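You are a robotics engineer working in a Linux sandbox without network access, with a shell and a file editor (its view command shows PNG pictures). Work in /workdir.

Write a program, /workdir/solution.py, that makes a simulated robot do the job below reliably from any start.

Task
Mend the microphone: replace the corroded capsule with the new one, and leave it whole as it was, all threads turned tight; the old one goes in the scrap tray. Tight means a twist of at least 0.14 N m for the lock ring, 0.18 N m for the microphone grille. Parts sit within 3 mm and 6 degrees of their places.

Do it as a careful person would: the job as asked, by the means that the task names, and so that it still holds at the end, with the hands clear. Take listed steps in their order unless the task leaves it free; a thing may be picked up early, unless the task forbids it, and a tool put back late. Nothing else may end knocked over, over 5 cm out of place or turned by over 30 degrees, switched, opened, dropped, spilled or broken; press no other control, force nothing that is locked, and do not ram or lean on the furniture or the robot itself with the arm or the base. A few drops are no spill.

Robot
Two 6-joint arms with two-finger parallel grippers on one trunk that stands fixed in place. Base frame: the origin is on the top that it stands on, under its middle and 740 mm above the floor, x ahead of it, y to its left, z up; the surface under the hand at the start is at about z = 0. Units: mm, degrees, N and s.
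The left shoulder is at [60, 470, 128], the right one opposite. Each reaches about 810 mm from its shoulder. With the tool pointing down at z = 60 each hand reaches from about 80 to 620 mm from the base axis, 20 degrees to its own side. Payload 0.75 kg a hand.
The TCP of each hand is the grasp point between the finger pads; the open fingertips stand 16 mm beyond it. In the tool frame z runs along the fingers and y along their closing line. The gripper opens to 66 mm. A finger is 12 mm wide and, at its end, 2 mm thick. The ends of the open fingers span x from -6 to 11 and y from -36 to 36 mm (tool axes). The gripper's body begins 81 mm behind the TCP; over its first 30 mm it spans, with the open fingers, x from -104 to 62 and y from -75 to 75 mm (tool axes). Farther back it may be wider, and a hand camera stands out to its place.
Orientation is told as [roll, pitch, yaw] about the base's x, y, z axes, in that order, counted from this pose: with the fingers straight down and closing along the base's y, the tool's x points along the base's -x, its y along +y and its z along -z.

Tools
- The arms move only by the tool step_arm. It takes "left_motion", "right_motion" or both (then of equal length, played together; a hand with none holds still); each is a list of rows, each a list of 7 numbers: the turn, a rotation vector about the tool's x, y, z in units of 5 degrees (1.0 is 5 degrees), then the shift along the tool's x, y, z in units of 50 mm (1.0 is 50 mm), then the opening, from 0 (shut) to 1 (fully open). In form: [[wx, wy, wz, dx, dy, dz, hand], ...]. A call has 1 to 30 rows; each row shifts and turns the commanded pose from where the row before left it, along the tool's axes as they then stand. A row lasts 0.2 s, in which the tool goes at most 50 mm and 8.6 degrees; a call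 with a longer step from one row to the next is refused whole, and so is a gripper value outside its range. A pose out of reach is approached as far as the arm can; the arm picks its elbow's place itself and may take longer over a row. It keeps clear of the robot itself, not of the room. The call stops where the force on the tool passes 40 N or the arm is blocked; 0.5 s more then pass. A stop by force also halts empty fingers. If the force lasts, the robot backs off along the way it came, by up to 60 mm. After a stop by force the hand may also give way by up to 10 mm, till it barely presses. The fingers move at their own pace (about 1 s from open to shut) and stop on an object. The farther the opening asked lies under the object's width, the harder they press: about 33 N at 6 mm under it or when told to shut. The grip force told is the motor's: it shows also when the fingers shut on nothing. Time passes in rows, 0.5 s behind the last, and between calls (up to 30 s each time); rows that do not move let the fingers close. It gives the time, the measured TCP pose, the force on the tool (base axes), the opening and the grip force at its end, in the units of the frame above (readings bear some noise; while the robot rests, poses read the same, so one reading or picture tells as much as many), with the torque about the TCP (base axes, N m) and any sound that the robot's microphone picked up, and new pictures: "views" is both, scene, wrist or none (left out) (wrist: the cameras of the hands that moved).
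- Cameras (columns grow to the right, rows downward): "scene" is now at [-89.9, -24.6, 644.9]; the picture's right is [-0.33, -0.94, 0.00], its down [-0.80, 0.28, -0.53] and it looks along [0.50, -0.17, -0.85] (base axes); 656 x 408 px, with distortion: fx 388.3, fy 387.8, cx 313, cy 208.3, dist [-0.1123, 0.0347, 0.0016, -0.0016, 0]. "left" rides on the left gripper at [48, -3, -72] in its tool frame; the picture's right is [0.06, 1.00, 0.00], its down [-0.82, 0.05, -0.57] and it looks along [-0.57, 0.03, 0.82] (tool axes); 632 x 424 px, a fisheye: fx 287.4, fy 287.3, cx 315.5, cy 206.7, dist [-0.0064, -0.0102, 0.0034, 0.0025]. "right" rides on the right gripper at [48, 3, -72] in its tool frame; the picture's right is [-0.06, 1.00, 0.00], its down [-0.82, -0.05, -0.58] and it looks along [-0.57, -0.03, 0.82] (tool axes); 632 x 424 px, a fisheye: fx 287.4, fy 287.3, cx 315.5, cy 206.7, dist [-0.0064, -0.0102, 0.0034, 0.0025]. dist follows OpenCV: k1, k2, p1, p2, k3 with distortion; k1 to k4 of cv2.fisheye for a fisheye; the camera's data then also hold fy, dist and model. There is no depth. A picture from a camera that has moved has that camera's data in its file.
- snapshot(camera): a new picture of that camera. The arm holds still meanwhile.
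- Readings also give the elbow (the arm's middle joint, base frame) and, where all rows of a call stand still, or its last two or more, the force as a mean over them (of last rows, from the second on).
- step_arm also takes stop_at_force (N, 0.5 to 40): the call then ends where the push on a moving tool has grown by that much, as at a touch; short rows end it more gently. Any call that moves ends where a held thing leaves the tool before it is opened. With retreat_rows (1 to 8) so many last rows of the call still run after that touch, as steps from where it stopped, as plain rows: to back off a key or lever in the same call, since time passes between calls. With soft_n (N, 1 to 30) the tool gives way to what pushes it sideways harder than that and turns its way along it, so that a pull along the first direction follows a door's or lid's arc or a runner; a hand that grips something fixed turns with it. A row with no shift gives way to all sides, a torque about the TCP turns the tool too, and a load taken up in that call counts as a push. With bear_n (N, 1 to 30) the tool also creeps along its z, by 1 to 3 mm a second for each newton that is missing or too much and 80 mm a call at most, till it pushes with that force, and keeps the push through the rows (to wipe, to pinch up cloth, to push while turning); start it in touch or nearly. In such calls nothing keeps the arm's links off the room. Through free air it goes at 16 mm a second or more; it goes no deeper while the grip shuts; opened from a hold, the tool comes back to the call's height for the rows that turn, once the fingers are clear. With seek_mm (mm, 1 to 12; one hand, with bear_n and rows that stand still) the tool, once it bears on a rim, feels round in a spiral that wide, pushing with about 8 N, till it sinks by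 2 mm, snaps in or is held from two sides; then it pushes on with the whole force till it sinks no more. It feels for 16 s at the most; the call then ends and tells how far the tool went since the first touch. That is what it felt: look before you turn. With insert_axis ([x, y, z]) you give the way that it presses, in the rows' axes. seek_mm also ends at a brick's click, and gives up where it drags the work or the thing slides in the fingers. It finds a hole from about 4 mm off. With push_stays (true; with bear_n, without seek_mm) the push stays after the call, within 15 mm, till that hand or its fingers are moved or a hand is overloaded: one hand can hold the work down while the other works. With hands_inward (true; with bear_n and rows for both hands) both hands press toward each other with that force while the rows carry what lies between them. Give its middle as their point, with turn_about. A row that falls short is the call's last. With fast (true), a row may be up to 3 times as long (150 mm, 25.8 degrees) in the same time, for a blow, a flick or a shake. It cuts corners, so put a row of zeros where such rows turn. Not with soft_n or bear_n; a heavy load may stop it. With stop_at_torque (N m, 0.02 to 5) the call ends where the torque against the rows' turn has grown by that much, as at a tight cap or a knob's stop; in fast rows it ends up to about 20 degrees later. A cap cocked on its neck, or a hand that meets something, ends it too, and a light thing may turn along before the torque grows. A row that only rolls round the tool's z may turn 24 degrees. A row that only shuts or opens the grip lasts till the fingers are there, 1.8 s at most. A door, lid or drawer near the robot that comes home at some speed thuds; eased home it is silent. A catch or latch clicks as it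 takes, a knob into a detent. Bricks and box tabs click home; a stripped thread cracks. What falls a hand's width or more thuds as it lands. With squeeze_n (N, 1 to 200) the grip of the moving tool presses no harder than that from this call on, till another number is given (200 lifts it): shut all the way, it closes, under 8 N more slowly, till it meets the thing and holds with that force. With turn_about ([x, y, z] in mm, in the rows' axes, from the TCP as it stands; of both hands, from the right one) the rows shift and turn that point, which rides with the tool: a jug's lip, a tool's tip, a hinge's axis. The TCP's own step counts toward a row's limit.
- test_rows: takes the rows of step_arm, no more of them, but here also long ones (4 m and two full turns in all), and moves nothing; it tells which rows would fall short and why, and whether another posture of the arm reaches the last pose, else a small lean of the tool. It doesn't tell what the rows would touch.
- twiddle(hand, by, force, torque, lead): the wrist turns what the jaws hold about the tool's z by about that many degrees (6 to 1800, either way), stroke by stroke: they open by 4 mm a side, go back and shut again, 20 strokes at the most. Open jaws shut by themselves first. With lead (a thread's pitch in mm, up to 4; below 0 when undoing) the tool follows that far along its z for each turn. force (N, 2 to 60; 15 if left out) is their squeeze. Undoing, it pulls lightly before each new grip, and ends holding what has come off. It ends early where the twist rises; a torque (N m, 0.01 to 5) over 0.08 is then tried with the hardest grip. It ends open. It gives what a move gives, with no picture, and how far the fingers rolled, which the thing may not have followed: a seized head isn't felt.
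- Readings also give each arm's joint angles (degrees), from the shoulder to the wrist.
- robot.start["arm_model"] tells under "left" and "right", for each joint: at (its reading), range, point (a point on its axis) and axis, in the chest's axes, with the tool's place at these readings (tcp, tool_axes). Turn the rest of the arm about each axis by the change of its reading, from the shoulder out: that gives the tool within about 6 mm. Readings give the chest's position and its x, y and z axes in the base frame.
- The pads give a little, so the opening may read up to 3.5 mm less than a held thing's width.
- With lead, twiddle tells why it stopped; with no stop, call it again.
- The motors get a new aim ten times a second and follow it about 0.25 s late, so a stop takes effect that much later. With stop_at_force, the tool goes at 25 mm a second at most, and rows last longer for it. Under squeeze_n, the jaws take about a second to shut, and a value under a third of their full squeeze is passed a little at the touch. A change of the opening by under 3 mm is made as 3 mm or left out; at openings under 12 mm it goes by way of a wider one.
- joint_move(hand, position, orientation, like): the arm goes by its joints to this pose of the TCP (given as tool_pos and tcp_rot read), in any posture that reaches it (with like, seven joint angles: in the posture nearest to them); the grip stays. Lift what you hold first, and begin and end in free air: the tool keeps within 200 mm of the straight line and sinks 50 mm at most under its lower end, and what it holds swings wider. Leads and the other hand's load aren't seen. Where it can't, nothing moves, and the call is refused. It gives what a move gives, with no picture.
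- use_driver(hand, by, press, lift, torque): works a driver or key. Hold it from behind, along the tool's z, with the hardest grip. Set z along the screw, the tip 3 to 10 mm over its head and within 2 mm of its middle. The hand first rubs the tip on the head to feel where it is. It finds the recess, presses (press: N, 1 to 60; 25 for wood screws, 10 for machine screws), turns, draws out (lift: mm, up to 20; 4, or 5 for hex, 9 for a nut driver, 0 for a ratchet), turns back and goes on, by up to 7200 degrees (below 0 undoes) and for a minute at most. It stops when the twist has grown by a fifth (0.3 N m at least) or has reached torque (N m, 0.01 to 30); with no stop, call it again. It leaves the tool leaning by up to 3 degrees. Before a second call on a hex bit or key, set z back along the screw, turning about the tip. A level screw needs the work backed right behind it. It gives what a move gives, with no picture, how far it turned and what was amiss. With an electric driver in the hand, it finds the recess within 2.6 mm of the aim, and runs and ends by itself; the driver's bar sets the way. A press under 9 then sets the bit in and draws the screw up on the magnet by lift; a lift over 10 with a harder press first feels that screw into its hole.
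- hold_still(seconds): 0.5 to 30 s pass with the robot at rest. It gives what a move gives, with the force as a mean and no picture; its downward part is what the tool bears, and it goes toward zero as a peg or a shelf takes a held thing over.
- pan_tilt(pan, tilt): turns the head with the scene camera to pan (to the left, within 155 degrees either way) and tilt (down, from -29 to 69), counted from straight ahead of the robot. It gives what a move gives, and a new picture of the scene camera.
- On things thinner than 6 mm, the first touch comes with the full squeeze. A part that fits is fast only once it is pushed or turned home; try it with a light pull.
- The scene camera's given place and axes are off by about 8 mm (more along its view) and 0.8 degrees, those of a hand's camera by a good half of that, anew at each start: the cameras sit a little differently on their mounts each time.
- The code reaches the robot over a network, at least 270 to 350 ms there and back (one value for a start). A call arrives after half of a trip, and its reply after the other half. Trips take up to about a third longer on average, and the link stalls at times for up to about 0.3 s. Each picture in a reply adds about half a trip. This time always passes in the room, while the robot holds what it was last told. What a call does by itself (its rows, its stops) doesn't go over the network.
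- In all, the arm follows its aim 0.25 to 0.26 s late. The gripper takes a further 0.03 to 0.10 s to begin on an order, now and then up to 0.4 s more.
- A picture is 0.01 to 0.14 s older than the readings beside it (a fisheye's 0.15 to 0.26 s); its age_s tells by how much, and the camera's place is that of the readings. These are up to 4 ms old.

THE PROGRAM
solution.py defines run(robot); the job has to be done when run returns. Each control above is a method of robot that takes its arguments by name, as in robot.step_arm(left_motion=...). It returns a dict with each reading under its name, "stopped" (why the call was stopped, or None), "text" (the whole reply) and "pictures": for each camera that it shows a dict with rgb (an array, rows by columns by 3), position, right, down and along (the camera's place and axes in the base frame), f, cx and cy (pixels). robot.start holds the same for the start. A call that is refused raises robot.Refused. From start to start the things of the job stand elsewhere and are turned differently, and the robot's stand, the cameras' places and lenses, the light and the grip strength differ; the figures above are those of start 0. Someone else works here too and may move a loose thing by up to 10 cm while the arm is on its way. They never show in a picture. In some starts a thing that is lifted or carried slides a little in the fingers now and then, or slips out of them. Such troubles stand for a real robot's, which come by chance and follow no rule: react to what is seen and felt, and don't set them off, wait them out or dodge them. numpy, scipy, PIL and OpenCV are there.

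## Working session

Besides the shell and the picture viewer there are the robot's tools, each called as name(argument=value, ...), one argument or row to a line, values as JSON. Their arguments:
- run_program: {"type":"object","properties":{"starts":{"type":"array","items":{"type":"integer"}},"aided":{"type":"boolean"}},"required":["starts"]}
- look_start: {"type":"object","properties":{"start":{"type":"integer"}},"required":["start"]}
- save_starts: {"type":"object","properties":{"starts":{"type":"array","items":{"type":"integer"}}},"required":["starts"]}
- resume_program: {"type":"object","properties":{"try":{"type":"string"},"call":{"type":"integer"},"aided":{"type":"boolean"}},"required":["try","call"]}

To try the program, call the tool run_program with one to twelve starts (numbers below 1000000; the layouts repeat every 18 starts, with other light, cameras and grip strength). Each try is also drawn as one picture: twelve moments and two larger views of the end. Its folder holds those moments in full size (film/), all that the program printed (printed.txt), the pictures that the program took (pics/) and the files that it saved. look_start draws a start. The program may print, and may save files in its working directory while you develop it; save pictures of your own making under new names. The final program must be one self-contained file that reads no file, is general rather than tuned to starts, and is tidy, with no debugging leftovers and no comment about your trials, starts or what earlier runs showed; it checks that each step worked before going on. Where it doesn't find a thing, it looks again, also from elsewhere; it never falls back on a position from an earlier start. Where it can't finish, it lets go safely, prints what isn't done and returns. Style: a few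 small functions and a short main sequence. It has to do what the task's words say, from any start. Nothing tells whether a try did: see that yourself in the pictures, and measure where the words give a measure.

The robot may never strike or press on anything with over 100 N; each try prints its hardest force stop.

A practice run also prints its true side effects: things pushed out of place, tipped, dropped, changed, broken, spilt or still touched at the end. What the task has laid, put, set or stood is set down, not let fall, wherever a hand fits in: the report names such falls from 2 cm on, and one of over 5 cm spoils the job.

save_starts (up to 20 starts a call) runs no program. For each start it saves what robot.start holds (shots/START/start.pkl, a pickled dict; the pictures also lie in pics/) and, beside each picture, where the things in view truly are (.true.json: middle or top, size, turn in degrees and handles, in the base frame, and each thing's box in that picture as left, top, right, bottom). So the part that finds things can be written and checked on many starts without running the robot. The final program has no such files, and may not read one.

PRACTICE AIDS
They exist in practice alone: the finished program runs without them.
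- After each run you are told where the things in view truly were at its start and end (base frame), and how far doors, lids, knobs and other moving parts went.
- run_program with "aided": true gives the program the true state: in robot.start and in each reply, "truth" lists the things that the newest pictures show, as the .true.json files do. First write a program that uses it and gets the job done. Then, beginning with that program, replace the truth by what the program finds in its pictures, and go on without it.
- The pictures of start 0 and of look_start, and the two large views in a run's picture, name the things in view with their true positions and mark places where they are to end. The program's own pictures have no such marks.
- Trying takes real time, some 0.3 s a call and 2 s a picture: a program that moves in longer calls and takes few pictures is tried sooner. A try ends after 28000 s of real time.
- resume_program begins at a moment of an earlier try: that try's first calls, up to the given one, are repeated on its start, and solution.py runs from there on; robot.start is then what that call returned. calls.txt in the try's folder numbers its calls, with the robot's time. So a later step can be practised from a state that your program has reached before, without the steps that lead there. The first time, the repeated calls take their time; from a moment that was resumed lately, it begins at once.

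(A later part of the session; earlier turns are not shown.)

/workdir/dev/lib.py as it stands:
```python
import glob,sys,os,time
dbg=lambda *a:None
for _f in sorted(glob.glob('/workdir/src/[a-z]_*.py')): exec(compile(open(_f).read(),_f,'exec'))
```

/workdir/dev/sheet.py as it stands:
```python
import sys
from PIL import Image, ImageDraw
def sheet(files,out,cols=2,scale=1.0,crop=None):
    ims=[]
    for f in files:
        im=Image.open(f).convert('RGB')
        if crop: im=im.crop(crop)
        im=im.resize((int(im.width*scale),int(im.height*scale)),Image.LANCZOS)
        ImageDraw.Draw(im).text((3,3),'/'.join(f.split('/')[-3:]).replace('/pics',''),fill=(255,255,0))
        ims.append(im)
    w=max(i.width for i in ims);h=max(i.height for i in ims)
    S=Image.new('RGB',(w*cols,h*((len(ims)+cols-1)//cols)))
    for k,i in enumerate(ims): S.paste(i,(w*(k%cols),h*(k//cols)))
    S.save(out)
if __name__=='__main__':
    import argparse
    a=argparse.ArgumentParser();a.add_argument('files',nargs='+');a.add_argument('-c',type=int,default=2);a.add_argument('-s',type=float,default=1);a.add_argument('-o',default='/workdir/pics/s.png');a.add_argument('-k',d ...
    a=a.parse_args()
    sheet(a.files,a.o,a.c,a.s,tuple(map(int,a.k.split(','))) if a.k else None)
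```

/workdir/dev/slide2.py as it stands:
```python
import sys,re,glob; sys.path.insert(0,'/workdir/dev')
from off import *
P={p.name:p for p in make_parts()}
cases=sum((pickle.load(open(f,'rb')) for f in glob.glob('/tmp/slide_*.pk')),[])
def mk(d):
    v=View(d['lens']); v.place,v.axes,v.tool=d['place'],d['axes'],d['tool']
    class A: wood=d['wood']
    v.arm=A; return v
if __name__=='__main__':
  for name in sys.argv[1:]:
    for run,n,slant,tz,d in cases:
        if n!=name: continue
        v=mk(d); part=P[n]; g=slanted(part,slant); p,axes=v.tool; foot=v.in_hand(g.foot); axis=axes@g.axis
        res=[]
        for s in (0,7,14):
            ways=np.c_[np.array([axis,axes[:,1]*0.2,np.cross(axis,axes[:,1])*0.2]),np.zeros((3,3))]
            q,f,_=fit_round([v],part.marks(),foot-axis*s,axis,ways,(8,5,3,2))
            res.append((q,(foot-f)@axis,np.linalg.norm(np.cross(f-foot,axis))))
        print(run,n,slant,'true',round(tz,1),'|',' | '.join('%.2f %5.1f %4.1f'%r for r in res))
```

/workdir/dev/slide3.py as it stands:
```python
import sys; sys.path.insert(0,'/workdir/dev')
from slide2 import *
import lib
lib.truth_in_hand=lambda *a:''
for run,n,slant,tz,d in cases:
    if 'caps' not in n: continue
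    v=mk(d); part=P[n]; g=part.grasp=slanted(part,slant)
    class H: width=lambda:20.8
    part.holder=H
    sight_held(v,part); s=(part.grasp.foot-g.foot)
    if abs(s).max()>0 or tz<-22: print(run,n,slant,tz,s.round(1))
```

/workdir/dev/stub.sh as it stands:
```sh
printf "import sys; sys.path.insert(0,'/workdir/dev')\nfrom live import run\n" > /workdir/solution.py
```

```bash
cd /workdir && python dev/slide3.py; P=runs/061_start4001/pics; python dev/sheet.py $P/{638,643,654,655,666,673,678,691,700,708,712,723,730,747,768,787,795,803,819,827}_right.png -c 5 -s 0.8 -k 160,0,480,260
```

```text
059_start3019 new capsule 0.0 -22.34 [0. 0. 0.]
059_start3015 new capsule 0.0 -27.75 [ 0.   0.  10.3]
059_start3015 new capsule 0.0 -24.13 [0.  0.  6.8]
059_start3020 new capsule 0.0 -31.79 [ 0.   0.  13.8]
050_start2011 new capsule 0.0 -32.99 [ 0.   0.  11.8]
035_start20 old capsule 0.0 -23.23 [0. 0. 0.]
035_start20 new capsule 0.0 -23.41 [0.  0.  5.9]
054_start2001 new capsule 0.0 -22.01 [0. 0. 0.]
```

View /workdir/pics/s.png

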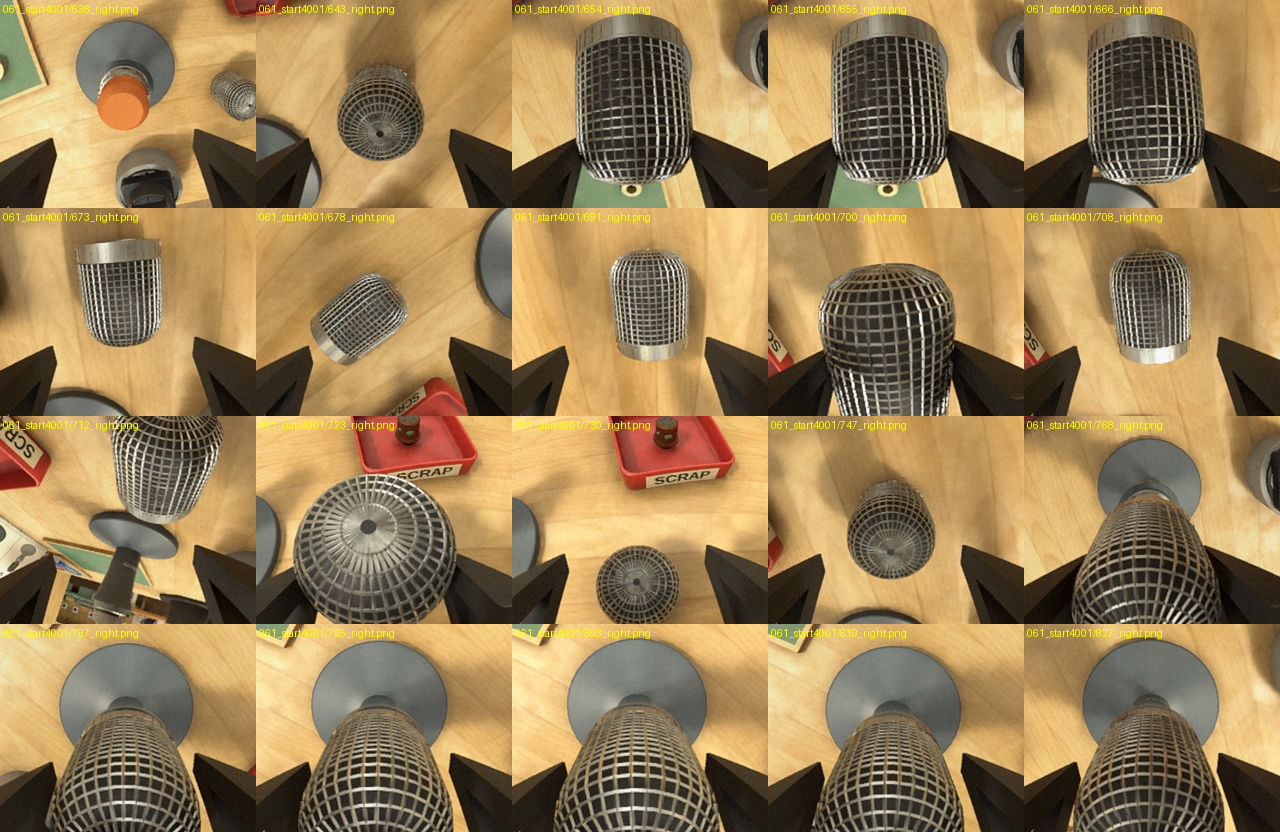

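```bash
cd /workdir && P=runs/061_start4011/pics; ls $P/*.png | xargs -n1 basename | sed 's/.png//' | awk -F_ '$1>190 && $1<400' | tr '\n' ' '
```

```text
192_right 207_right 214_right 220_left 224_left 229_left 233_left 240_left 245_left 249_left 254_left 259_left 259_right 261_left 261_right 264_left 264_right 268_left 271_left 274_left 277_left 280_left 282_left 284_left 288_left 291_left 293_left 295_left 298_left 309_left 316_left 321_left 325_left 329_left 334_left 341_left 353_left 359_right 368_right 385_right 394_right 
```

View /workdir/runs/061_start4011/film.png

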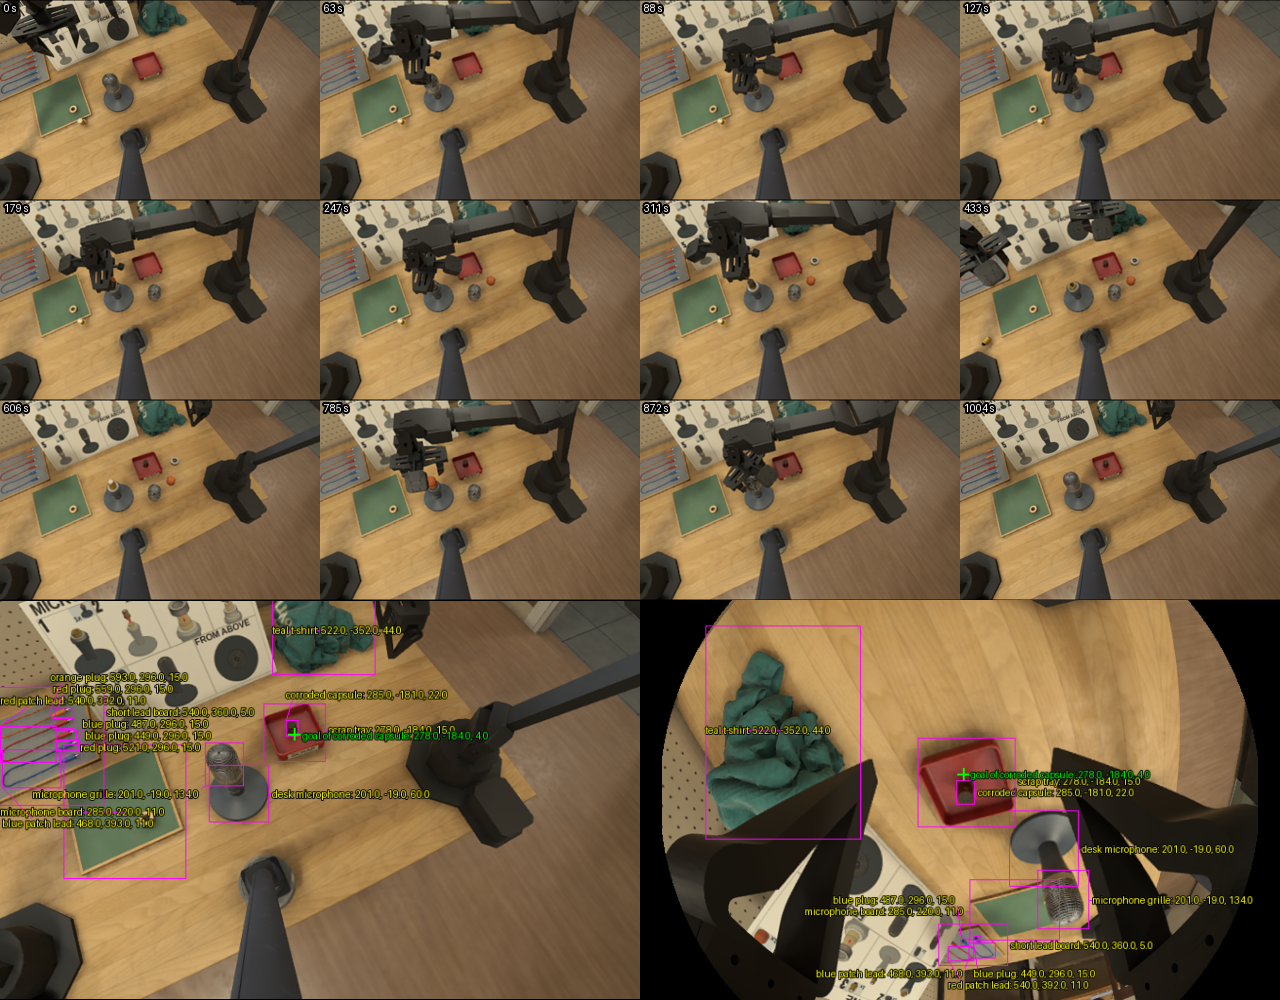

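```bash
cd /workdir && sh dev/stub.sh; cat solution.py; cat dev/margins.py | head -50
```

```text
import sys; sys.path.insert(0,'/workdir/dev')
from live import run
import glob,re,sys,numpy as np,collections
out=collections.defaultdict(list)
for run in sys.argv[1:]:
  for f in glob.glob(f'/workdir/runs/{run}_*/dbg.txt'):
    s=f.split('start')[1].split('/')[0]
    for l in open(f):
        if m:=re.match(r'   mounted (\D+) 0 likeness (\S+) edges (\S+)',l): out['mounted like '+m[1]].append((float(m[2]),s)); out['mounted edge '+m[1]].append((float(m[3]),s))
        if m:=re.match(r'   part (\D+) score (\S+)',l): out['part '+m[1]].append((float(m[2]),s))
        if m:=re.match(r'   inspect (\D+) \[.*-> (\S+)',l): out['inspect '+m[1]].append((float(m[2]),s))
        if m:=re.match(r'   mic .* (\S+)$',l): out['mic'].append((float(m[1]),s))
        if m:=re.match(r'fixtures \[.*?\] (\S+) \[.*?\] (\S+)',l): out['fix mic'].append((round(float(m[1]),2),s)); out['fix tray'].append((round(float(m[2]),2),s))
for k,v in sorted(out.items()):
    v=sorted(v); print(f'{k:28s} n={len(v):4d} med {v[len(v)//2][0]:.2f} low',' '.join(f'{a}({s})' for a,s in v[:7]))
```

run_program(
  starts=[4001,4012,4013,4014,4015,4016,4017,4018],
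  aided=true,
)

```text
start 4001: the program ran to its end; ended at 818 s after 472 calls; force stops 0; side effects: none; picture: runs/063_start4001/film.png
truly, at the start (base frame, mm): desk microphone middle [171.0, -5.0, 60.0], turned -60.0 degrees; new capsule middle [135.0, 172.0, 18.0], turned -145.0 degrees; microphone grille middle [171.0, -5.0, 134.0], turned -60.0 degrees; scrap tray top [278.0, -196.0, 4.0], turned -81.0 degrees; scrap tray middle [278.0, -196.0, 15.0], turned -81.0 degrees; microphone board middle [285.0, 211.0, 11.0], turned -89.0 degrees; microphone leaflet middle [544.0, -5.0, 133.0], turned -90.0 degrees; blue plug middle [449.0, 296.0, 15.0], turned 49.0 degrees; blue plug middle [487.0, 296.0, 15.0], turned 42.0 degrees; teal t-shirt middle [522.0, -352.0, 44.0], its own corners (two of the hem, then the upper outer ends) [[428.0, -360.0, 4.0], [532.0, -334.0, 2.0], [441.0, -481.0, 12.0], [453.0, -293.0, 1.0]], the middle of its top edge [632.0, -384.0, 4.0], 12% lying open; red plug middle [521.0, 296.0, 15.0], turned 42.0 degrees; red plug middle [559.0, 296.0, 15.0], turned 76.0 degrees; blue patch lead middle [468.0, 393.0, 11.0]; orange plug middle [593.0, 296.0, 15.0], turned 54.0 degrees; short lead board middle [540.0, 360.0, 5.0], turned -90.0 degrees; red patch lead middle [540.0, 392.0, 11.0]
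truly, at the end (base frame, mm): desk microphone middle [172.0, -5.0, 60.0], turned -60.0 degrees; microphone grille middle [172.0, -5.0, 134.0], turned -101.0 degrees; corroded capsule middle [277.0, -196.0, 22.0], turned -89.0 degrees; scrap tray top [278.0, -196.0, 4.0], turned -81.0 degrees; microphone board middle [285.0, 211.0, 11.0], turned -89.0 degrees; scrap tray middle [278.0, -196.0, 15.0], turned -81.0 degrees; blue plug middle [449.0, 296.0, 15.0], turned 49.0 degrees; blue patch lead middle [468.0, 393.0, 11.0]; blue plug middle [487.0, 296.0, 15.0], turned 42.0 degrees; teal t-shirt middle [522.0, -352.0, 44.0], its own corners (two of the hem, then the upper outer ends) [[428.0, -360.0, 4.0], [532.0, -334.0, 2.0], [441.0, -481.0, 12.0], [453.0, -293.0, 1.0]], the middle of its top edge [632.0, -384.0, 4.0], 12% lying open; red plug middle [521.0, 296.0, 15.0], turned 42.0 degrees; red patch lead middle [540.0, 392.0, 11.0]; short lead board middle [540.0, 360.0, 5.0], turned -90.0 degrees; red plug middle [559.0, 296.0, 15.0], turned 76.0 degrees; orange plug middle [593.0, 296.0, 15.0], turned 54.0 degrees
Setback: the lock ring isn't on the microphone
The lock ring takes a twist of 0.46 N m.
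The grille takes a twist of 0.39 N m.
Done: the new capsule is in, both threads are tight and the old capsule is in the scrap tray.

start 4012: the program ran to its end; ended at 901 s after 510 calls; force stops 0; side effects: none; picture: runs/063_start4012/film.png
truly, at the start (base frame, mm): desk microphone middle [247.0, 35.0, 60.0], turned -56.0 degrees; new capsule middle [102.0, 155.0, 18.0], turned 80.0 degrees; microphone grille middle [247.0, 35.0, 134.0], turned -56.0 degrees; scrap tray top [229.0, -153.0, 4.0], turned -88.0 degrees; microphone leaflet middle [473.0, 37.0, 133.0], turned -86.0 degrees; scrap tray middle [229.0, -153.0, 15.0], turned -88.0 degrees; microphone board middle [235.0, 270.0, 11.0], turned -90.0 degrees; blue plug middle [399.0, 346.0, 15.0], turned 49.0 degrees; blue plug middle [437.0, 346.0, 15.0], turned 42.0 degrees; red plug middle [471.0, 346.0, 15.0], turned 42.0 degrees; red plug middle [509.0, 346.0, 15.0], turned 76.0 degrees; teal t-shirt middle [472.0, -302.0, 44.0], its own corners (two of the hem, then the upper outer ends) [[378.0, -310.0, 4.0], [482.0, -283.0, 2.0], [391.0, -431.0, 12.0], [403.0, -243.0, 1.0]], the middle of its top edge [582.0, -334.0, 4.0], 12% lying open; orange plug middle [543.0, 346.0, 15.0], turned 54.0 degrees; blue patch lead middle [418.0, 443.0, 11.0]; short lead board middle [490.0, 410.0, 5.0], turned -90.0 degrees; orange plug middle [581.0, 346.0, 15.0], turned 153.0 degrees
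truly, at the end (base frame, mm): desk microphone middle [248.0, 37.0, 60.0], turned -55.0 degrees; microphone grille middle [248.0, 37.0, 134.0], turned -39.0 degrees; corroded capsule middle [226.0, -152.0, 22.0], turned -63.0 degrees; scrap tray top [229.0, -153.0, 4.0], turned -88.0 degrees; microphone board middle [235.0, 270.0, 11.0], turned -90.0 degrees; blue plug middle [399.0, 346.0, 15.0], turned 49.0 degrees; scrap tray middle [229.0, -153.0, 15.0], turned -88.0 degrees; blue plug middle [437.0, 346.0, 15.0], turned 42.0 degrees; teal t-shirt middle [472.0, -302.0, 44.0], its own corners (two of the hem, then the upper outer ends) [[378.0, -310.0, 4.0], [482.0, -283.0, 2.0], [391.0, -431.0, 12.0], [403.0, -243.0, 1.0]], the middle of its top edge [582.0, -334.0, 4.0], 12% lying open; blue patch lead middle [418.0, 443.0, 11.0]; red plug middle [471.0, 346.0, 15.0], turned 42.0 degrees; red plug middle [509.0, 346.0, 15.0], turned 76.0 degrees; short lead board middle [490.0, 410.0, 5.0], turned -90.0 degrees; red patch lead middle [490.0, 442.0, 11.0]; orange plug middle [543.0, 346.0, 15.0], turned 54.0 degrees; microphone leaflet middle [473.0, 37.0, 133.0], turned -86.0 degrees
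The lock ring takes a twist of 0.46 N m.
Setback: the grille isn't where it was
The grille takes a twist of 0.62 N m.
Done: the new capsule is in, both threads are tight and the old capsule is in the scrap tray.

start 4013: the program ran to its end; ended at 854 s after 487 calls; force stops 0; side effects: none; picture: runs/063_start4013/film.png
truly, at the start (base frame, mm): desk microphone middle [198.0, -3.0, 60.0], turned -107.0 degrees; new capsule middle [176.0, 147.0, 27.0], turned 169.0 degrees; microphone grille middle [198.0, -3.0, 134.0], turned -107.0 degrees; scrap tray top [223.0, -185.0, 4.0], turned -90.0 degrees; scrap tray middle [223.0, -185.0, 15.0], turned -90.0 degrees; microphone board middle [280.0, 224.0, 11.0], turned -88.0 degrees; microphone leaflet middle [533.0, -8.0, 133.0], turned -91.0 degrees; teal t-shirt middle [522.0, -352.0, 44.0], its own corners (two of the hem, then the upper outer ends) [[428.0, -360.0, 4.0], [532.0, -334.0, 2.0], [441.0, -481.0, 12.0], [453.0, -293.0, 1.0]], the middle of its top edge [632.0, -384.0, 4.0], 12% lying open; blue plug middle [449.0, 296.0, 15.0], turned 49.0 degrees; blue plug middle [487.0, 296.0, 15.0], turned 42.0 degrees; red plug middle [521.0, 296.0, 15.0], turned 42.0 degrees; red plug middle [559.0, 296.0, 15.0], turned 76.0 degrees
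truly, at the end (base frame, mm): desk microphone middle [198.0, -3.0, 60.0], turned -108.0 degrees; microphone grille middle [198.0, -3.0, 134.0], turned -112.0 degrees; corroded capsule middle [228.0, -183.0, 22.0], turned -118.0 degrees; scrap tray top [223.0, -185.0, 4.0], turned -90.0 degrees; microphone board middle [280.0, 224.0, 11.0], turned -88.0 degrees; scrap tray middle [223.0, -185.0, 15.0], turned -90.0 degrees; blue plug middle [449.0, 296.0, 15.0], turned 49.0 degrees; blue patch lead middle [468.0, 393.0, 11.0]; blue plug middle [487.0, 296.0, 15.0], turned 42.0 degrees; teal t-shirt middle [522.0, -352.0, 44.0], its own corners (two of the hem, then the upper outer ends) [[428.0, -360.0, 4.0], [532.0, -334.0, 2.0], [441.0, -481.0, 12.0], [453.0, -293.0, 1.0]], the middle of its top edge [632.0, -384.0, 4.0], 12% lying open; red plug middle [521.0, 296.0, 15.0], turned 42.0 degrees; red patch lead middle [540.0, 392.0, 11.0]; short lead board middle [540.0, 360.0, 5.0], turned -90.0 degrees; red plug middle [559.0, 296.0, 15.0], turned 76.0 degrees; orange plug middle [593.0, 296.0, 15.0], turned 54.0 degrees
The lock ring takes a twist of 0.38 N m.
The grille takes a twist of 0.43 N m.
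Done: the new capsule is in, both threads are tight and the old capsule is in the scrap tray.

start 4014: the program ran to its end; ended at 869 s after 500 calls; force stops 0; side effects: none; picture: runs/063_start4014/film.png
truly, at the start (base frame, mm): desk microphone middle [275.0, -6.0, 60.0], turned -74.0 degrees; new capsule middle [91.0, 113.0, 18.0], turned -179.0 degrees; microphone grille middle [275.0, -6.0, 134.0], turned -74.0 degrees; scrap tray top [227.0, -196.0, 4.0], turned -104.0 degrees; scrap tray middle [227.0, -196.0, 15.0], turned -104.0 degrees; microphone leaflet middle [497.0, -13.0, 133.0], turned -95.0 degrees; microphone board middle [235.0, 220.0, 11.0], turned -90.0 degrees; blue plug middle [399.0, 296.0, 15.0], turned 49.0 degrees; blue plug middle [437.0, 296.0, 15.0], turned 42.0 degrees; teal t-shirt middle [472.0, -352.0, 44.0], its own corners (two of the hem, then the upper outer ends) [[378.0, -360.0, 4.0], [482.0, -334.0, 2.0], [391.0, -481.0, 12.0], [403.0, -293.0, 1.0]], the middle of its top edge [582.0, -384.0, 4.0], 12% lying open; red plug middle [471.0, 296.0, 15.0], turned 42.0 degrees; red plug middle [509.0, 296.0, 15.0], turned 76.0 degrees; orange plug middle [543.0, 296.0, 15.0], turned 54.0 degrees; blue patch lead middle [418.0, 393.0, 11.0]; short lead board middle [490.0, 360.0, 5.0], turned -90.0 degrees; orange plug middle [581.0, 296.0, 15.0], turned 153.0 degrees
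truly, at the end (base frame, mm): desk microphone middle [277.0, -8.0, 60.0], turned -77.0 degrees; microphone grille middle [277.0, -8.0, 134.0], turned -9.0 degrees; corroded capsule middle [230.0, -197.0, 22.0], turned -84.0 degrees; scrap tray top [227.0, -196.0, 4.0], turned -104.0 degrees; microphone board middle [235.0, 220.0, 11.0], turned -90.0 degrees; scrap tray middle [227.0, -196.0, 15.0], turned -104.0 degrees; blue plug middle [399.0, 296.0, 15.0], turned 49.0 degrees; blue patch lead middle [418.0, 393.0, 11.0]; blue plug middle [437.0, 296.0, 15.0], turned 42.0 degrees; teal t-shirt middle [472.0, -352.0, 44.0], its own corners (two of the hem, then the upper outer ends) [[378.0, -360.0, 4.0], [482.0, -334.0, 2.0], [391.0, -481.0, 12.0], [403.0, -293.0, 1.0]], the middle of its top edge [582.0, -384.0, 4.0], 12% lying open; red plug middle [471.0, 296.0, 15.0], turned 42.0 degrees; red patch lead middle [490.0, 392.0, 11.0]; short lead board middle [490.0, 360.0, 5.0], turned -90.0 degrees; red plug middle [509.0, 296.0, 15.0], turned 76.0 degrees; orange plug middle [543.0, 296.0, 15.0], turned 54.0 degrees; orange patch lead middle [562.0, 393.0, 11.0]
Setback: a move was stopped: stopped in row 2 (right hand): the held thing left the tool; the commanded pose is now the measured one
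The lock ring takes a twist of 0.52 N m.
The grille takes a twist of 0.54 N m.
Done: the new capsule is in, both threads are tight and the old capsule is in the scrap tray.

start 4015: the program ran to its end; ended at 852 s after 485 calls; force stops 0; side effects: none; picture: runs/063_start4015/film.png
truly, at the start (base frame, mm): desk microphone middle [215.0, 49.0, 60.0], turned -121.0 degrees; new capsule middle [139.0, 216.0, 18.0], turned 160.0 degrees; microphone grille middle [215.0, 49.0, 134.0], turned -121.0 degrees; scrap tray top [245.0, -137.0, 4.0], turned -85.0 degrees; microphone board middle [285.0, 270.0, 11.0], turned -90.0 degrees; scrap tray middle [245.0, -137.0, 15.0], turned -85.0 degrees; blue plug middle [449.0, 346.0, 15.0], turned 49.0 degrees; microphone leaflet middle [571.0, 39.0, 133.0], turned -97.0 degrees; blue plug middle [487.0, 346.0, 15.0], turned 42.0 degrees; red plug middle [521.0, 346.0, 15.0], turned 42.0 degrees; blue patch lead middle [468.0, 443.0, 11.0]; red plug middle [559.0, 346.0, 15.0], turned 76.0 degrees; teal t-shirt middle [522.0, -302.0, 44.0], its own corners (two of the hem, then the upper outer ends) [[428.0, -310.0, 4.0], [532.0, -283.0, 2.0], [441.0, -431.0, 12.0], [453.0, -243.0, 1.0]], the middle of its top edge [632.0, -334.0, 4.0], 12% lying open; short lead board middle [540.0, 410.0, 5.0], turned -90.0 degrees; orange plug middle [593.0, 346.0, 15.0], turned 54.0 degrees; red patch lead middle [540.0, 442.0, 11.0]
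truly, at the end (base frame, mm): desk microphone middle [215.0, 49.0, 60.0], turned -122.0 degrees; microphone grille middle [215.0, 49.0, 134.0], turned -62.0 degrees; corroded capsule middle [252.0, -135.0, 22.0], turned -141.0 degrees; scrap tray top [245.0, -137.0, 4.0], turned -85.0 degrees; microphone board middle [285.0, 270.0, 11.0], turned -90.0 degrees; scrap tray middle [245.0, -137.0, 15.0], turned -85.0 degrees; blue plug middle [449.0, 346.0, 15.0], turned 49.0 degrees; blue plug middle [487.0, 346.0, 15.0], turned 42.0 degrees; blue patch lead middle [468.0, 443.0, 11.0]; teal t-shirt middle [522.0, -302.0, 44.0], its own corners (two of the hem, then the upper outer ends) [[428.0, -310.0, 4.0], [532.0, -283.0, 2.0], [441.0, -431.0, 12.0], [453.0, -243.0, 1.0]], the middle of its top edge [632.0, -334.0, 4.0], 12% lying open; red plug middle [521.0, 346.0, 15.0], turned 42.0 degrees; short lead board middle [540.0, 410.0, 5.0], turned -90.0 degrees; red plug middle [559.0, 346.0, 15.0], turned 76.0 degrees; red patch lead middle [540.0, 442.0, 11.0]; orange plug middle [593.0, 346.0, 15.0], turned 54.0 degrees
The lock ring takes a twist of 0.51 N m.
Setback: the grille isn't where it was
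The grille takes a twist of 0.54 N m.
Done: the new capsule is in, both threads are tight and the old capsule is in the scrap tray.

start 4016: the program ran to its end; ended at 806 s after 480 calls; force stops 0; side effects: none; picture: runs/063_start4016/film.png
truly, at the start (base frame, mm): desk microphone middle [176.0, 15.0, 60.0], turned -108.0 degrees; new capsule middle [225.0, 170.0, 29.0], turned -90.0 degrees; microphone grille middle [176.0, 15.0, 134.0], turned -108.0 degrees; scrap tray top [229.0, -184.0, 4.0], turned -71.0 degrees; microphone board middle [285.0, 220.0, 11.0], turned -90.0 degrees; scrap tray middle [229.0, -184.0, 15.0], turned -71.0 degrees; blue plug middle [449.0, 296.0, 15.0], turned 49.0 degrees; blue plug middle [487.0, 296.0, 15.0], turned 42.0 degrees; microphone leaflet middle [571.0, -28.0, 133.0], turned -95.0 degrees; red plug middle [521.0, 296.0, 15.0], turned 42.0 degrees; blue patch lead middle [468.0, 393.0, 11.0]; red plug middle [559.0, 296.0, 15.0], turned 76.0 degrees; short lead board middle [540.0, 360.0, 5.0], turned -90.0 degrees; orange plug middle [593.0, 296.0, 15.0], turned 54.0 degrees; red patch lead middle [540.0, 392.0, 11.0]; teal t-shirt middle [522.0, -352.0, 44.0], its own corners (two of the hem, then the upper outer ends) [[428.0, -360.0, 4.0], [532.0, -334.0, 2.0], [441.0, -481.0, 12.0], [453.0, -293.0, 1.0]], the middle of its top edge [632.0, -384.0, 4.0], 12% lying open
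truly, at the end (base frame, mm): desk microphone middle [174.0, 15.0, 60.0], turned -109.0 degrees; microphone grille middle [174.0, 15.0, 134.0], turned -13.0 degrees; corroded capsule middle [233.0, -176.0, 22.0], turned -128.0 degrees; scrap tray top [229.0, -184.0, 4.0], turned -71.0 degrees; microphone board middle [284.0, 224.0, 11.0], turned -91.0 degrees; scrap tray middle [229.0, -184.0, 15.0], turned -71.0 degrees; blue plug middle [449.0, 296.0, 15.0], turned 49.0 degrees; blue patch lead middle [468.0, 393.0, 11.0]; blue plug middle [487.0, 296.0, 15.0], turned 42.0 degrees; teal t-shirt middle [522.0, -352.0, 44.0], its own corners (two of the hem, then the upper outer ends) [[428.0, -360.0, 4.0], [532.0, -334.0, 2.0], [441.0, -481.0, 12.0], [453.0, -293.0, 1.0]], the middle of its top edge [632.0, -384.0, 4.0], 12% lying open; red plug middle [521.0, 296.0, 15.0], turned 42.0 degrees; red patch lead middle [540.0, 392.0, 11.0]; short lead board middle [540.0, 360.0, 5.0], turned -90.0 degrees; red plug middle [559.0, 296.0, 15.0], turned 76.0 degrees; orange plug middle [593.0, 296.0, 15.0], turned 54.0 degrees
The lock ring takes a twist of 0.53 N m.
The grille takes a twist of 0.40 N m.
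Done: the new capsule is in, both threads are tight and the old capsule is in the scrap tray.

start 4017: the program ran to its end; ended at 924 s after 563 calls; force stops 0; side effects: none; picture: runs/063_start4017/film.png
truly, at the start (base frame, mm): desk microphone middle [151.0, 39.0, 60.0], turned -67.0 degrees; new capsule middle [90.0, 269.0, 13.0], turned 51.0 degrees; microphone grille middle [151.0, 39.0, 134.0], turned -67.0 degrees; scrap tray top [178.0, -137.0, 4.0], turned -123.0 degrees; microphone leaflet middle [493.0, 40.0, 133.0], turned -81.0 degrees; scrap tray middle [178.0, -137.0, 15.0], turned -123.0 degrees; microphone board middle [235.0, 270.0, 11.0], turned -90.0 degrees; blue plug middle [399.0, 346.0, 15.0], turned 49.0 degrees; blue plug middle [437.0, 346.0, 15.0], turned 42.0 degrees; red plug middle [471.0, 346.0, 15.0], turned 42.0 degrees; red plug middle [509.0, 346.0, 15.0], turned 76.0 degrees; teal t-shirt middle [472.0, -302.0, 44.0], its own corners (two of the hem, then the upper outer ends) [[378.0, -310.0, 4.0], [482.0, -284.0, 2.0], [391.0, -431.0, 12.0], [403.0, -243.0, 1.0]], the middle of its top edge [582.0, -334.0, 4.0], 12% lying open; blue patch lead middle [418.0, 443.0, 11.0]; orange plug middle [543.0, 346.0, 15.0], turned 54.0 degrees; short lead board middle [490.0, 410.0, 5.0], turned -90.0 degrees; red patch lead middle [490.0, 442.0, 11.0]
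truly, at the end (base frame, mm): desk microphone middle [148.0, 50.0, 60.0], turned -67.0 degrees; microphone grille middle [148.0, 50.0, 134.0], turned -23.0 degrees; corroded capsule middle [181.0, -137.0, 22.0], turned -77.0 degrees; scrap tray top [178.0, -137.0, 4.0], turned -123.0 degrees; microphone board middle [240.0, 271.0, 11.0], turned -90.0 degrees; blue plug middle [399.0, 346.0, 15.0], turned 49.0 degrees; blue plug middle [437.0, 346.0, 15.0], turned 42.0 degrees; scrap tray middle [178.0, -137.0, 15.0], turned -123.0 degrees; blue patch lead middle [418.0, 443.0, 11.0]; teal t-shirt middle [472.0, -302.0, 44.0], its own corners (two of the hem, then the upper outer ends) [[378.0, -310.0, 4.0], [482.0, -284.0, 2.0], [391.0, -431.0, 12.0], [403.0, -243.0, 1.0]], the middle of its top edge [582.0, -334.0, 4.0], 12% lying open; red plug middle [471.0, 346.0, 15.0], turned 42.0 degrees; red plug middle [509.0, 346.0, 15.0], turned 76.0 degrees; short lead board middle [490.0, 410.0, 5.0], turned -90.0 degrees; red patch lead middle [490.0, 442.0, 11.0]; orange plug middle [543.0, 346.0, 15.0], turned 54.0 degrees; microphone leaflet middle [493.0, 40.0, 133.0], turned -81.0 degrees
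Setback: the lock ring doesn't go onto the microphone
The lock ring takes a twist of 0.45 N m.
The grille takes a twist of 0.49 N m.
Done: the new capsule is in, both threads are tight and the old capsule is in the scrap tray.

start 4018: the program ran to its end; ended at 920 s after 507 calls; force stops 0; side effects: none; picture: runs/063_start4018/film.png
truly, at the start (base frame, mm): desk microphone middle [218.0, -63.0, 60.0], turned -99.0 degrees; new capsule middle [123.0, 104.0, 12.0], turned -102.0 degrees; microphone grille middle [218.0, -63.0, 134.0], turned -99.0 degrees; scrap tray top [223.0, -235.0, 4.0], turned -98.0 degrees; scrap tray middle [223.0, -235.0, 15.0], turned -98.0 degrees; blue patch lead middle [468.0, 343.0, 11.0]; teal t-shirt middle [522.0, -402.0, 44.0], its own corners (two of the hem, then the upper outer ends) [[428.0, -410.0, 4.0], [532.0, -383.0, 2.0], [441.0, -531.0, 12.0], [453.0, -343.0, 1.0]], the middle of its top edge [632.0, -434.0, 4.0], 12% lying open; microphone leaflet middle [556.0, -69.0, 133.0], turned -80.0 degrees; blue plug middle [449.0, 246.0, 15.0], turned 49.0 degrees; red patch lead middle [540.0, 342.0, 11.0]; blue plug middle [487.0, 246.0, 15.0], turned 42.0 degrees; short lead board middle [540.0, 310.0, 5.0], turned -90.0 degrees; microphone board middle [285.0, 170.0, 11.0], turned -90.0 degrees; red plug middle [521.0, 246.0, 15.0], turned 42.0 degrees
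truly, at the end (base frame, mm): desk microphone middle [218.0, -63.0, 60.0], turned -99.0 degrees; microphone grille middle [218.0, -63.0, 134.0], turned -72.0 degrees; corroded capsule middle [229.0, -229.0, 22.0], turned -118.0 degrees; scrap tray top [223.0, -235.0, 4.0], turned -98.0 degrees; scrap tray middle [223.0, -235.0, 15.0], turned -98.0 degrees; microphone board middle [285.0, 170.0, 11.0], turned -90.0 degrees; blue plug middle [449.0, 246.0, 15.0], turned 49.0 degrees; blue patch lead middle [468.0, 343.0, 11.0]; blue plug middle [487.0, 246.0, 15.0], turned 42.0 degrees; teal t-shirt middle [522.0, -402.0, 44.0], its own corners (two of the hem, then the upper outer ends) [[428.0, -410.0, 4.0], [532.0, -383.0, 2.0], [441.0, -531.0, 12.0], [453.0, -343.0, 1.0]], the middle of its top edge [632.0, -434.0, 4.0], 12% lying open; red plug middle [521.0, 246.0, 15.0], turned 42.0 degrees; red patch lead middle [540.0, 342.0, 11.0]; short lead board middle [540.0, 310.0, 5.0], turned -90.0 degrees; red plug middle [559.0, 246.0, 15.0], turned 76.0 degrees; orange plug middle [593.0, 246.0, 15.0], turned 54.0 degrees; microphone leaflet middle [556.0, -69.0, 133.0], turned -80.0 degrees
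The lock ring takes a twist of 0.38 N m.
The grille takes a twist of 0.43 N m.
Done: the new capsule is in, both threads are tight and the old capsule is in the scrap tray.
```

```bash
cd /workdir; ls; ls runs | tail -15; wc -l src/*; python dev/margins.py 063 2>&1 | tail -30
```

```text
dev
keep
pics
runs
shots
solution.py
src
start0
061_start4005
061_start4006
061_start4007
061_start4008
061_start4009
061_start4010
061_start4011
063_start4001
063_start4012
063_start4013
063_start4014
063_start4015
063_start4016
063_start4017
063_start4018
  114 src/a_geometry.py
  212 src/b_arms.py
  125 src/c_calibration.py
  269 src/d_vision.py
  231 src/e_bench.py
  456 src/f_job.py
    6 src/head.txt
 1413 total
fix mic                      n=  20 med 0.88 low 0.72(4018) 0.78(4013) 0.78(4014) 0.79(4014) 0.84(4001) 0.85(4001) 0.85(4012)
fix tray                     n=  20 med 0.81 low 0.62(4018) 0.67(4018) 0.7(4013) 0.7(4013) 0.7(4015) 0.72(4015) 0.79(4017)
inspect grille               n=   4 med 1.01 low -0.11(4015) -0.07(4012) 1.01(4012) 1.29(4015)
inspect lock ring            n=   2 med 0.69 low 0.63(4014) 0.69(4001)
inspect new capsule          n=  10 med 1.14 low 0.98(4013) 1.07(4016) 1.07(4018) 1.09(4017) 1.13(4017) 1.14(4015) 1.19(4001)
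inspect old capsule          n=   8 med 1.47 low 1.3(4001) 1.36(4017) 1.41(4013) 1.44(4018) 1.47(4015) 1.48(4014) 1.5(4016)
mic                          n= 246 med 0.73 low 0.5(4014) 0.51(4014) 0.52(4014) 0.54(4014) 0.55(4014) 0.55(4014) 0.56(4012)
mounted edge foam sock       n=  16 med 0.90 low 0.68(4015) 0.76(4001) 0.79(4013) 0.82(4012) 0.86(4013) 0.87(4014) 0.89(4018)
mounted edge grille          n=  16 med 0.43 low 0.28(4012) 0.34(4017) 0.35(4017) 0.37(4001) 0.37(4015) 0.38(4016) 0.4(4012)
mounted edge lock ring       n=  20 med 0.66 low 0.6(4014) 0.61(4012) 0.62(4012) 0.62(4014) 0.63(4014) 0.64(4013) 0.64(4016)
mounted edge new capsule     n=   8 med 1.00 low 0.55(4014) 0.74(4018) 0.93(4012) 1.0(4001) 1.0(4013) 1.0(4015) 1.0(4016)
mounted edge old capsule     n=   8 med 0.88 low 0.72(4015) 0.73(4012) 0.83(4014) 0.85(4017) 0.88(4013) 0.89(4001) 0.91(4016)
mounted like foam sock       n=  16 med 0.83 low 0.76(4015) 0.79(4013) 0.79(4015) 0.81(4012) 0.82(4014) 0.82(4014) 0.83(4001)
mounted like grille          n=  16 med 0.59 low 0.38(4001) 0.45(4017) 0.46(4013) 0.47(4001) 0.47(4016) 0.5(4014) 0.51(4015)
mounted like lock ring       n=  20 med 0.93 low 0.73(4001) 0.75(4001) 0.76(4001) 0.86(4013) 0.88(4018) 0.89(4014) 0.91(4017)
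mounted like new capsule     n=   8 med 0.32 low 0.28(4015) 0.31(4012) 0.31(4016) 0.32(4013) 0.32(4017) 0.36(4001) 0.59(4018)
mounted like old capsule     n=   8 med 0.36 low 0.21(4001) 0.29(4013) 0.3(4018) 0.35(4014) 0.36(4016) 0.41(4017) 0.49(4012)
part foam sock               n=  16 med 1.81 low 1.59(4012) 1.63(4017) 1.64(4012) 1.66(4016) 1.67(4017) 1.73(4015) 1.75(4016)
part grille                  n=  18 med 1.04 low -0.25(4012) -0.25(4015) 0.75(4001) 0.81(4001) 0.88(4013) 0.95(4018) 0.96(4012)
part lock ring               n=  18 med 1.94 low 1.33(4017) 1.85(4018) 1.89(4013) 1.89(4014) 1.9(4012) 1.9(4013) 1.91(4001)
part new capsule             n=  14 med 1.45 low 0.47(4018) 0.57(4017) 1.14(4018) 1.19(4018) 1.4(4017) 1.4(4018) 1.42(4013)
part old capsule             n=   8 med 1.37 low 1.24(4001) 1.28(4012) 1.32(4014) 1.32(4015) 1.37(4013) 1.43(4018) 1.47(4016)
```

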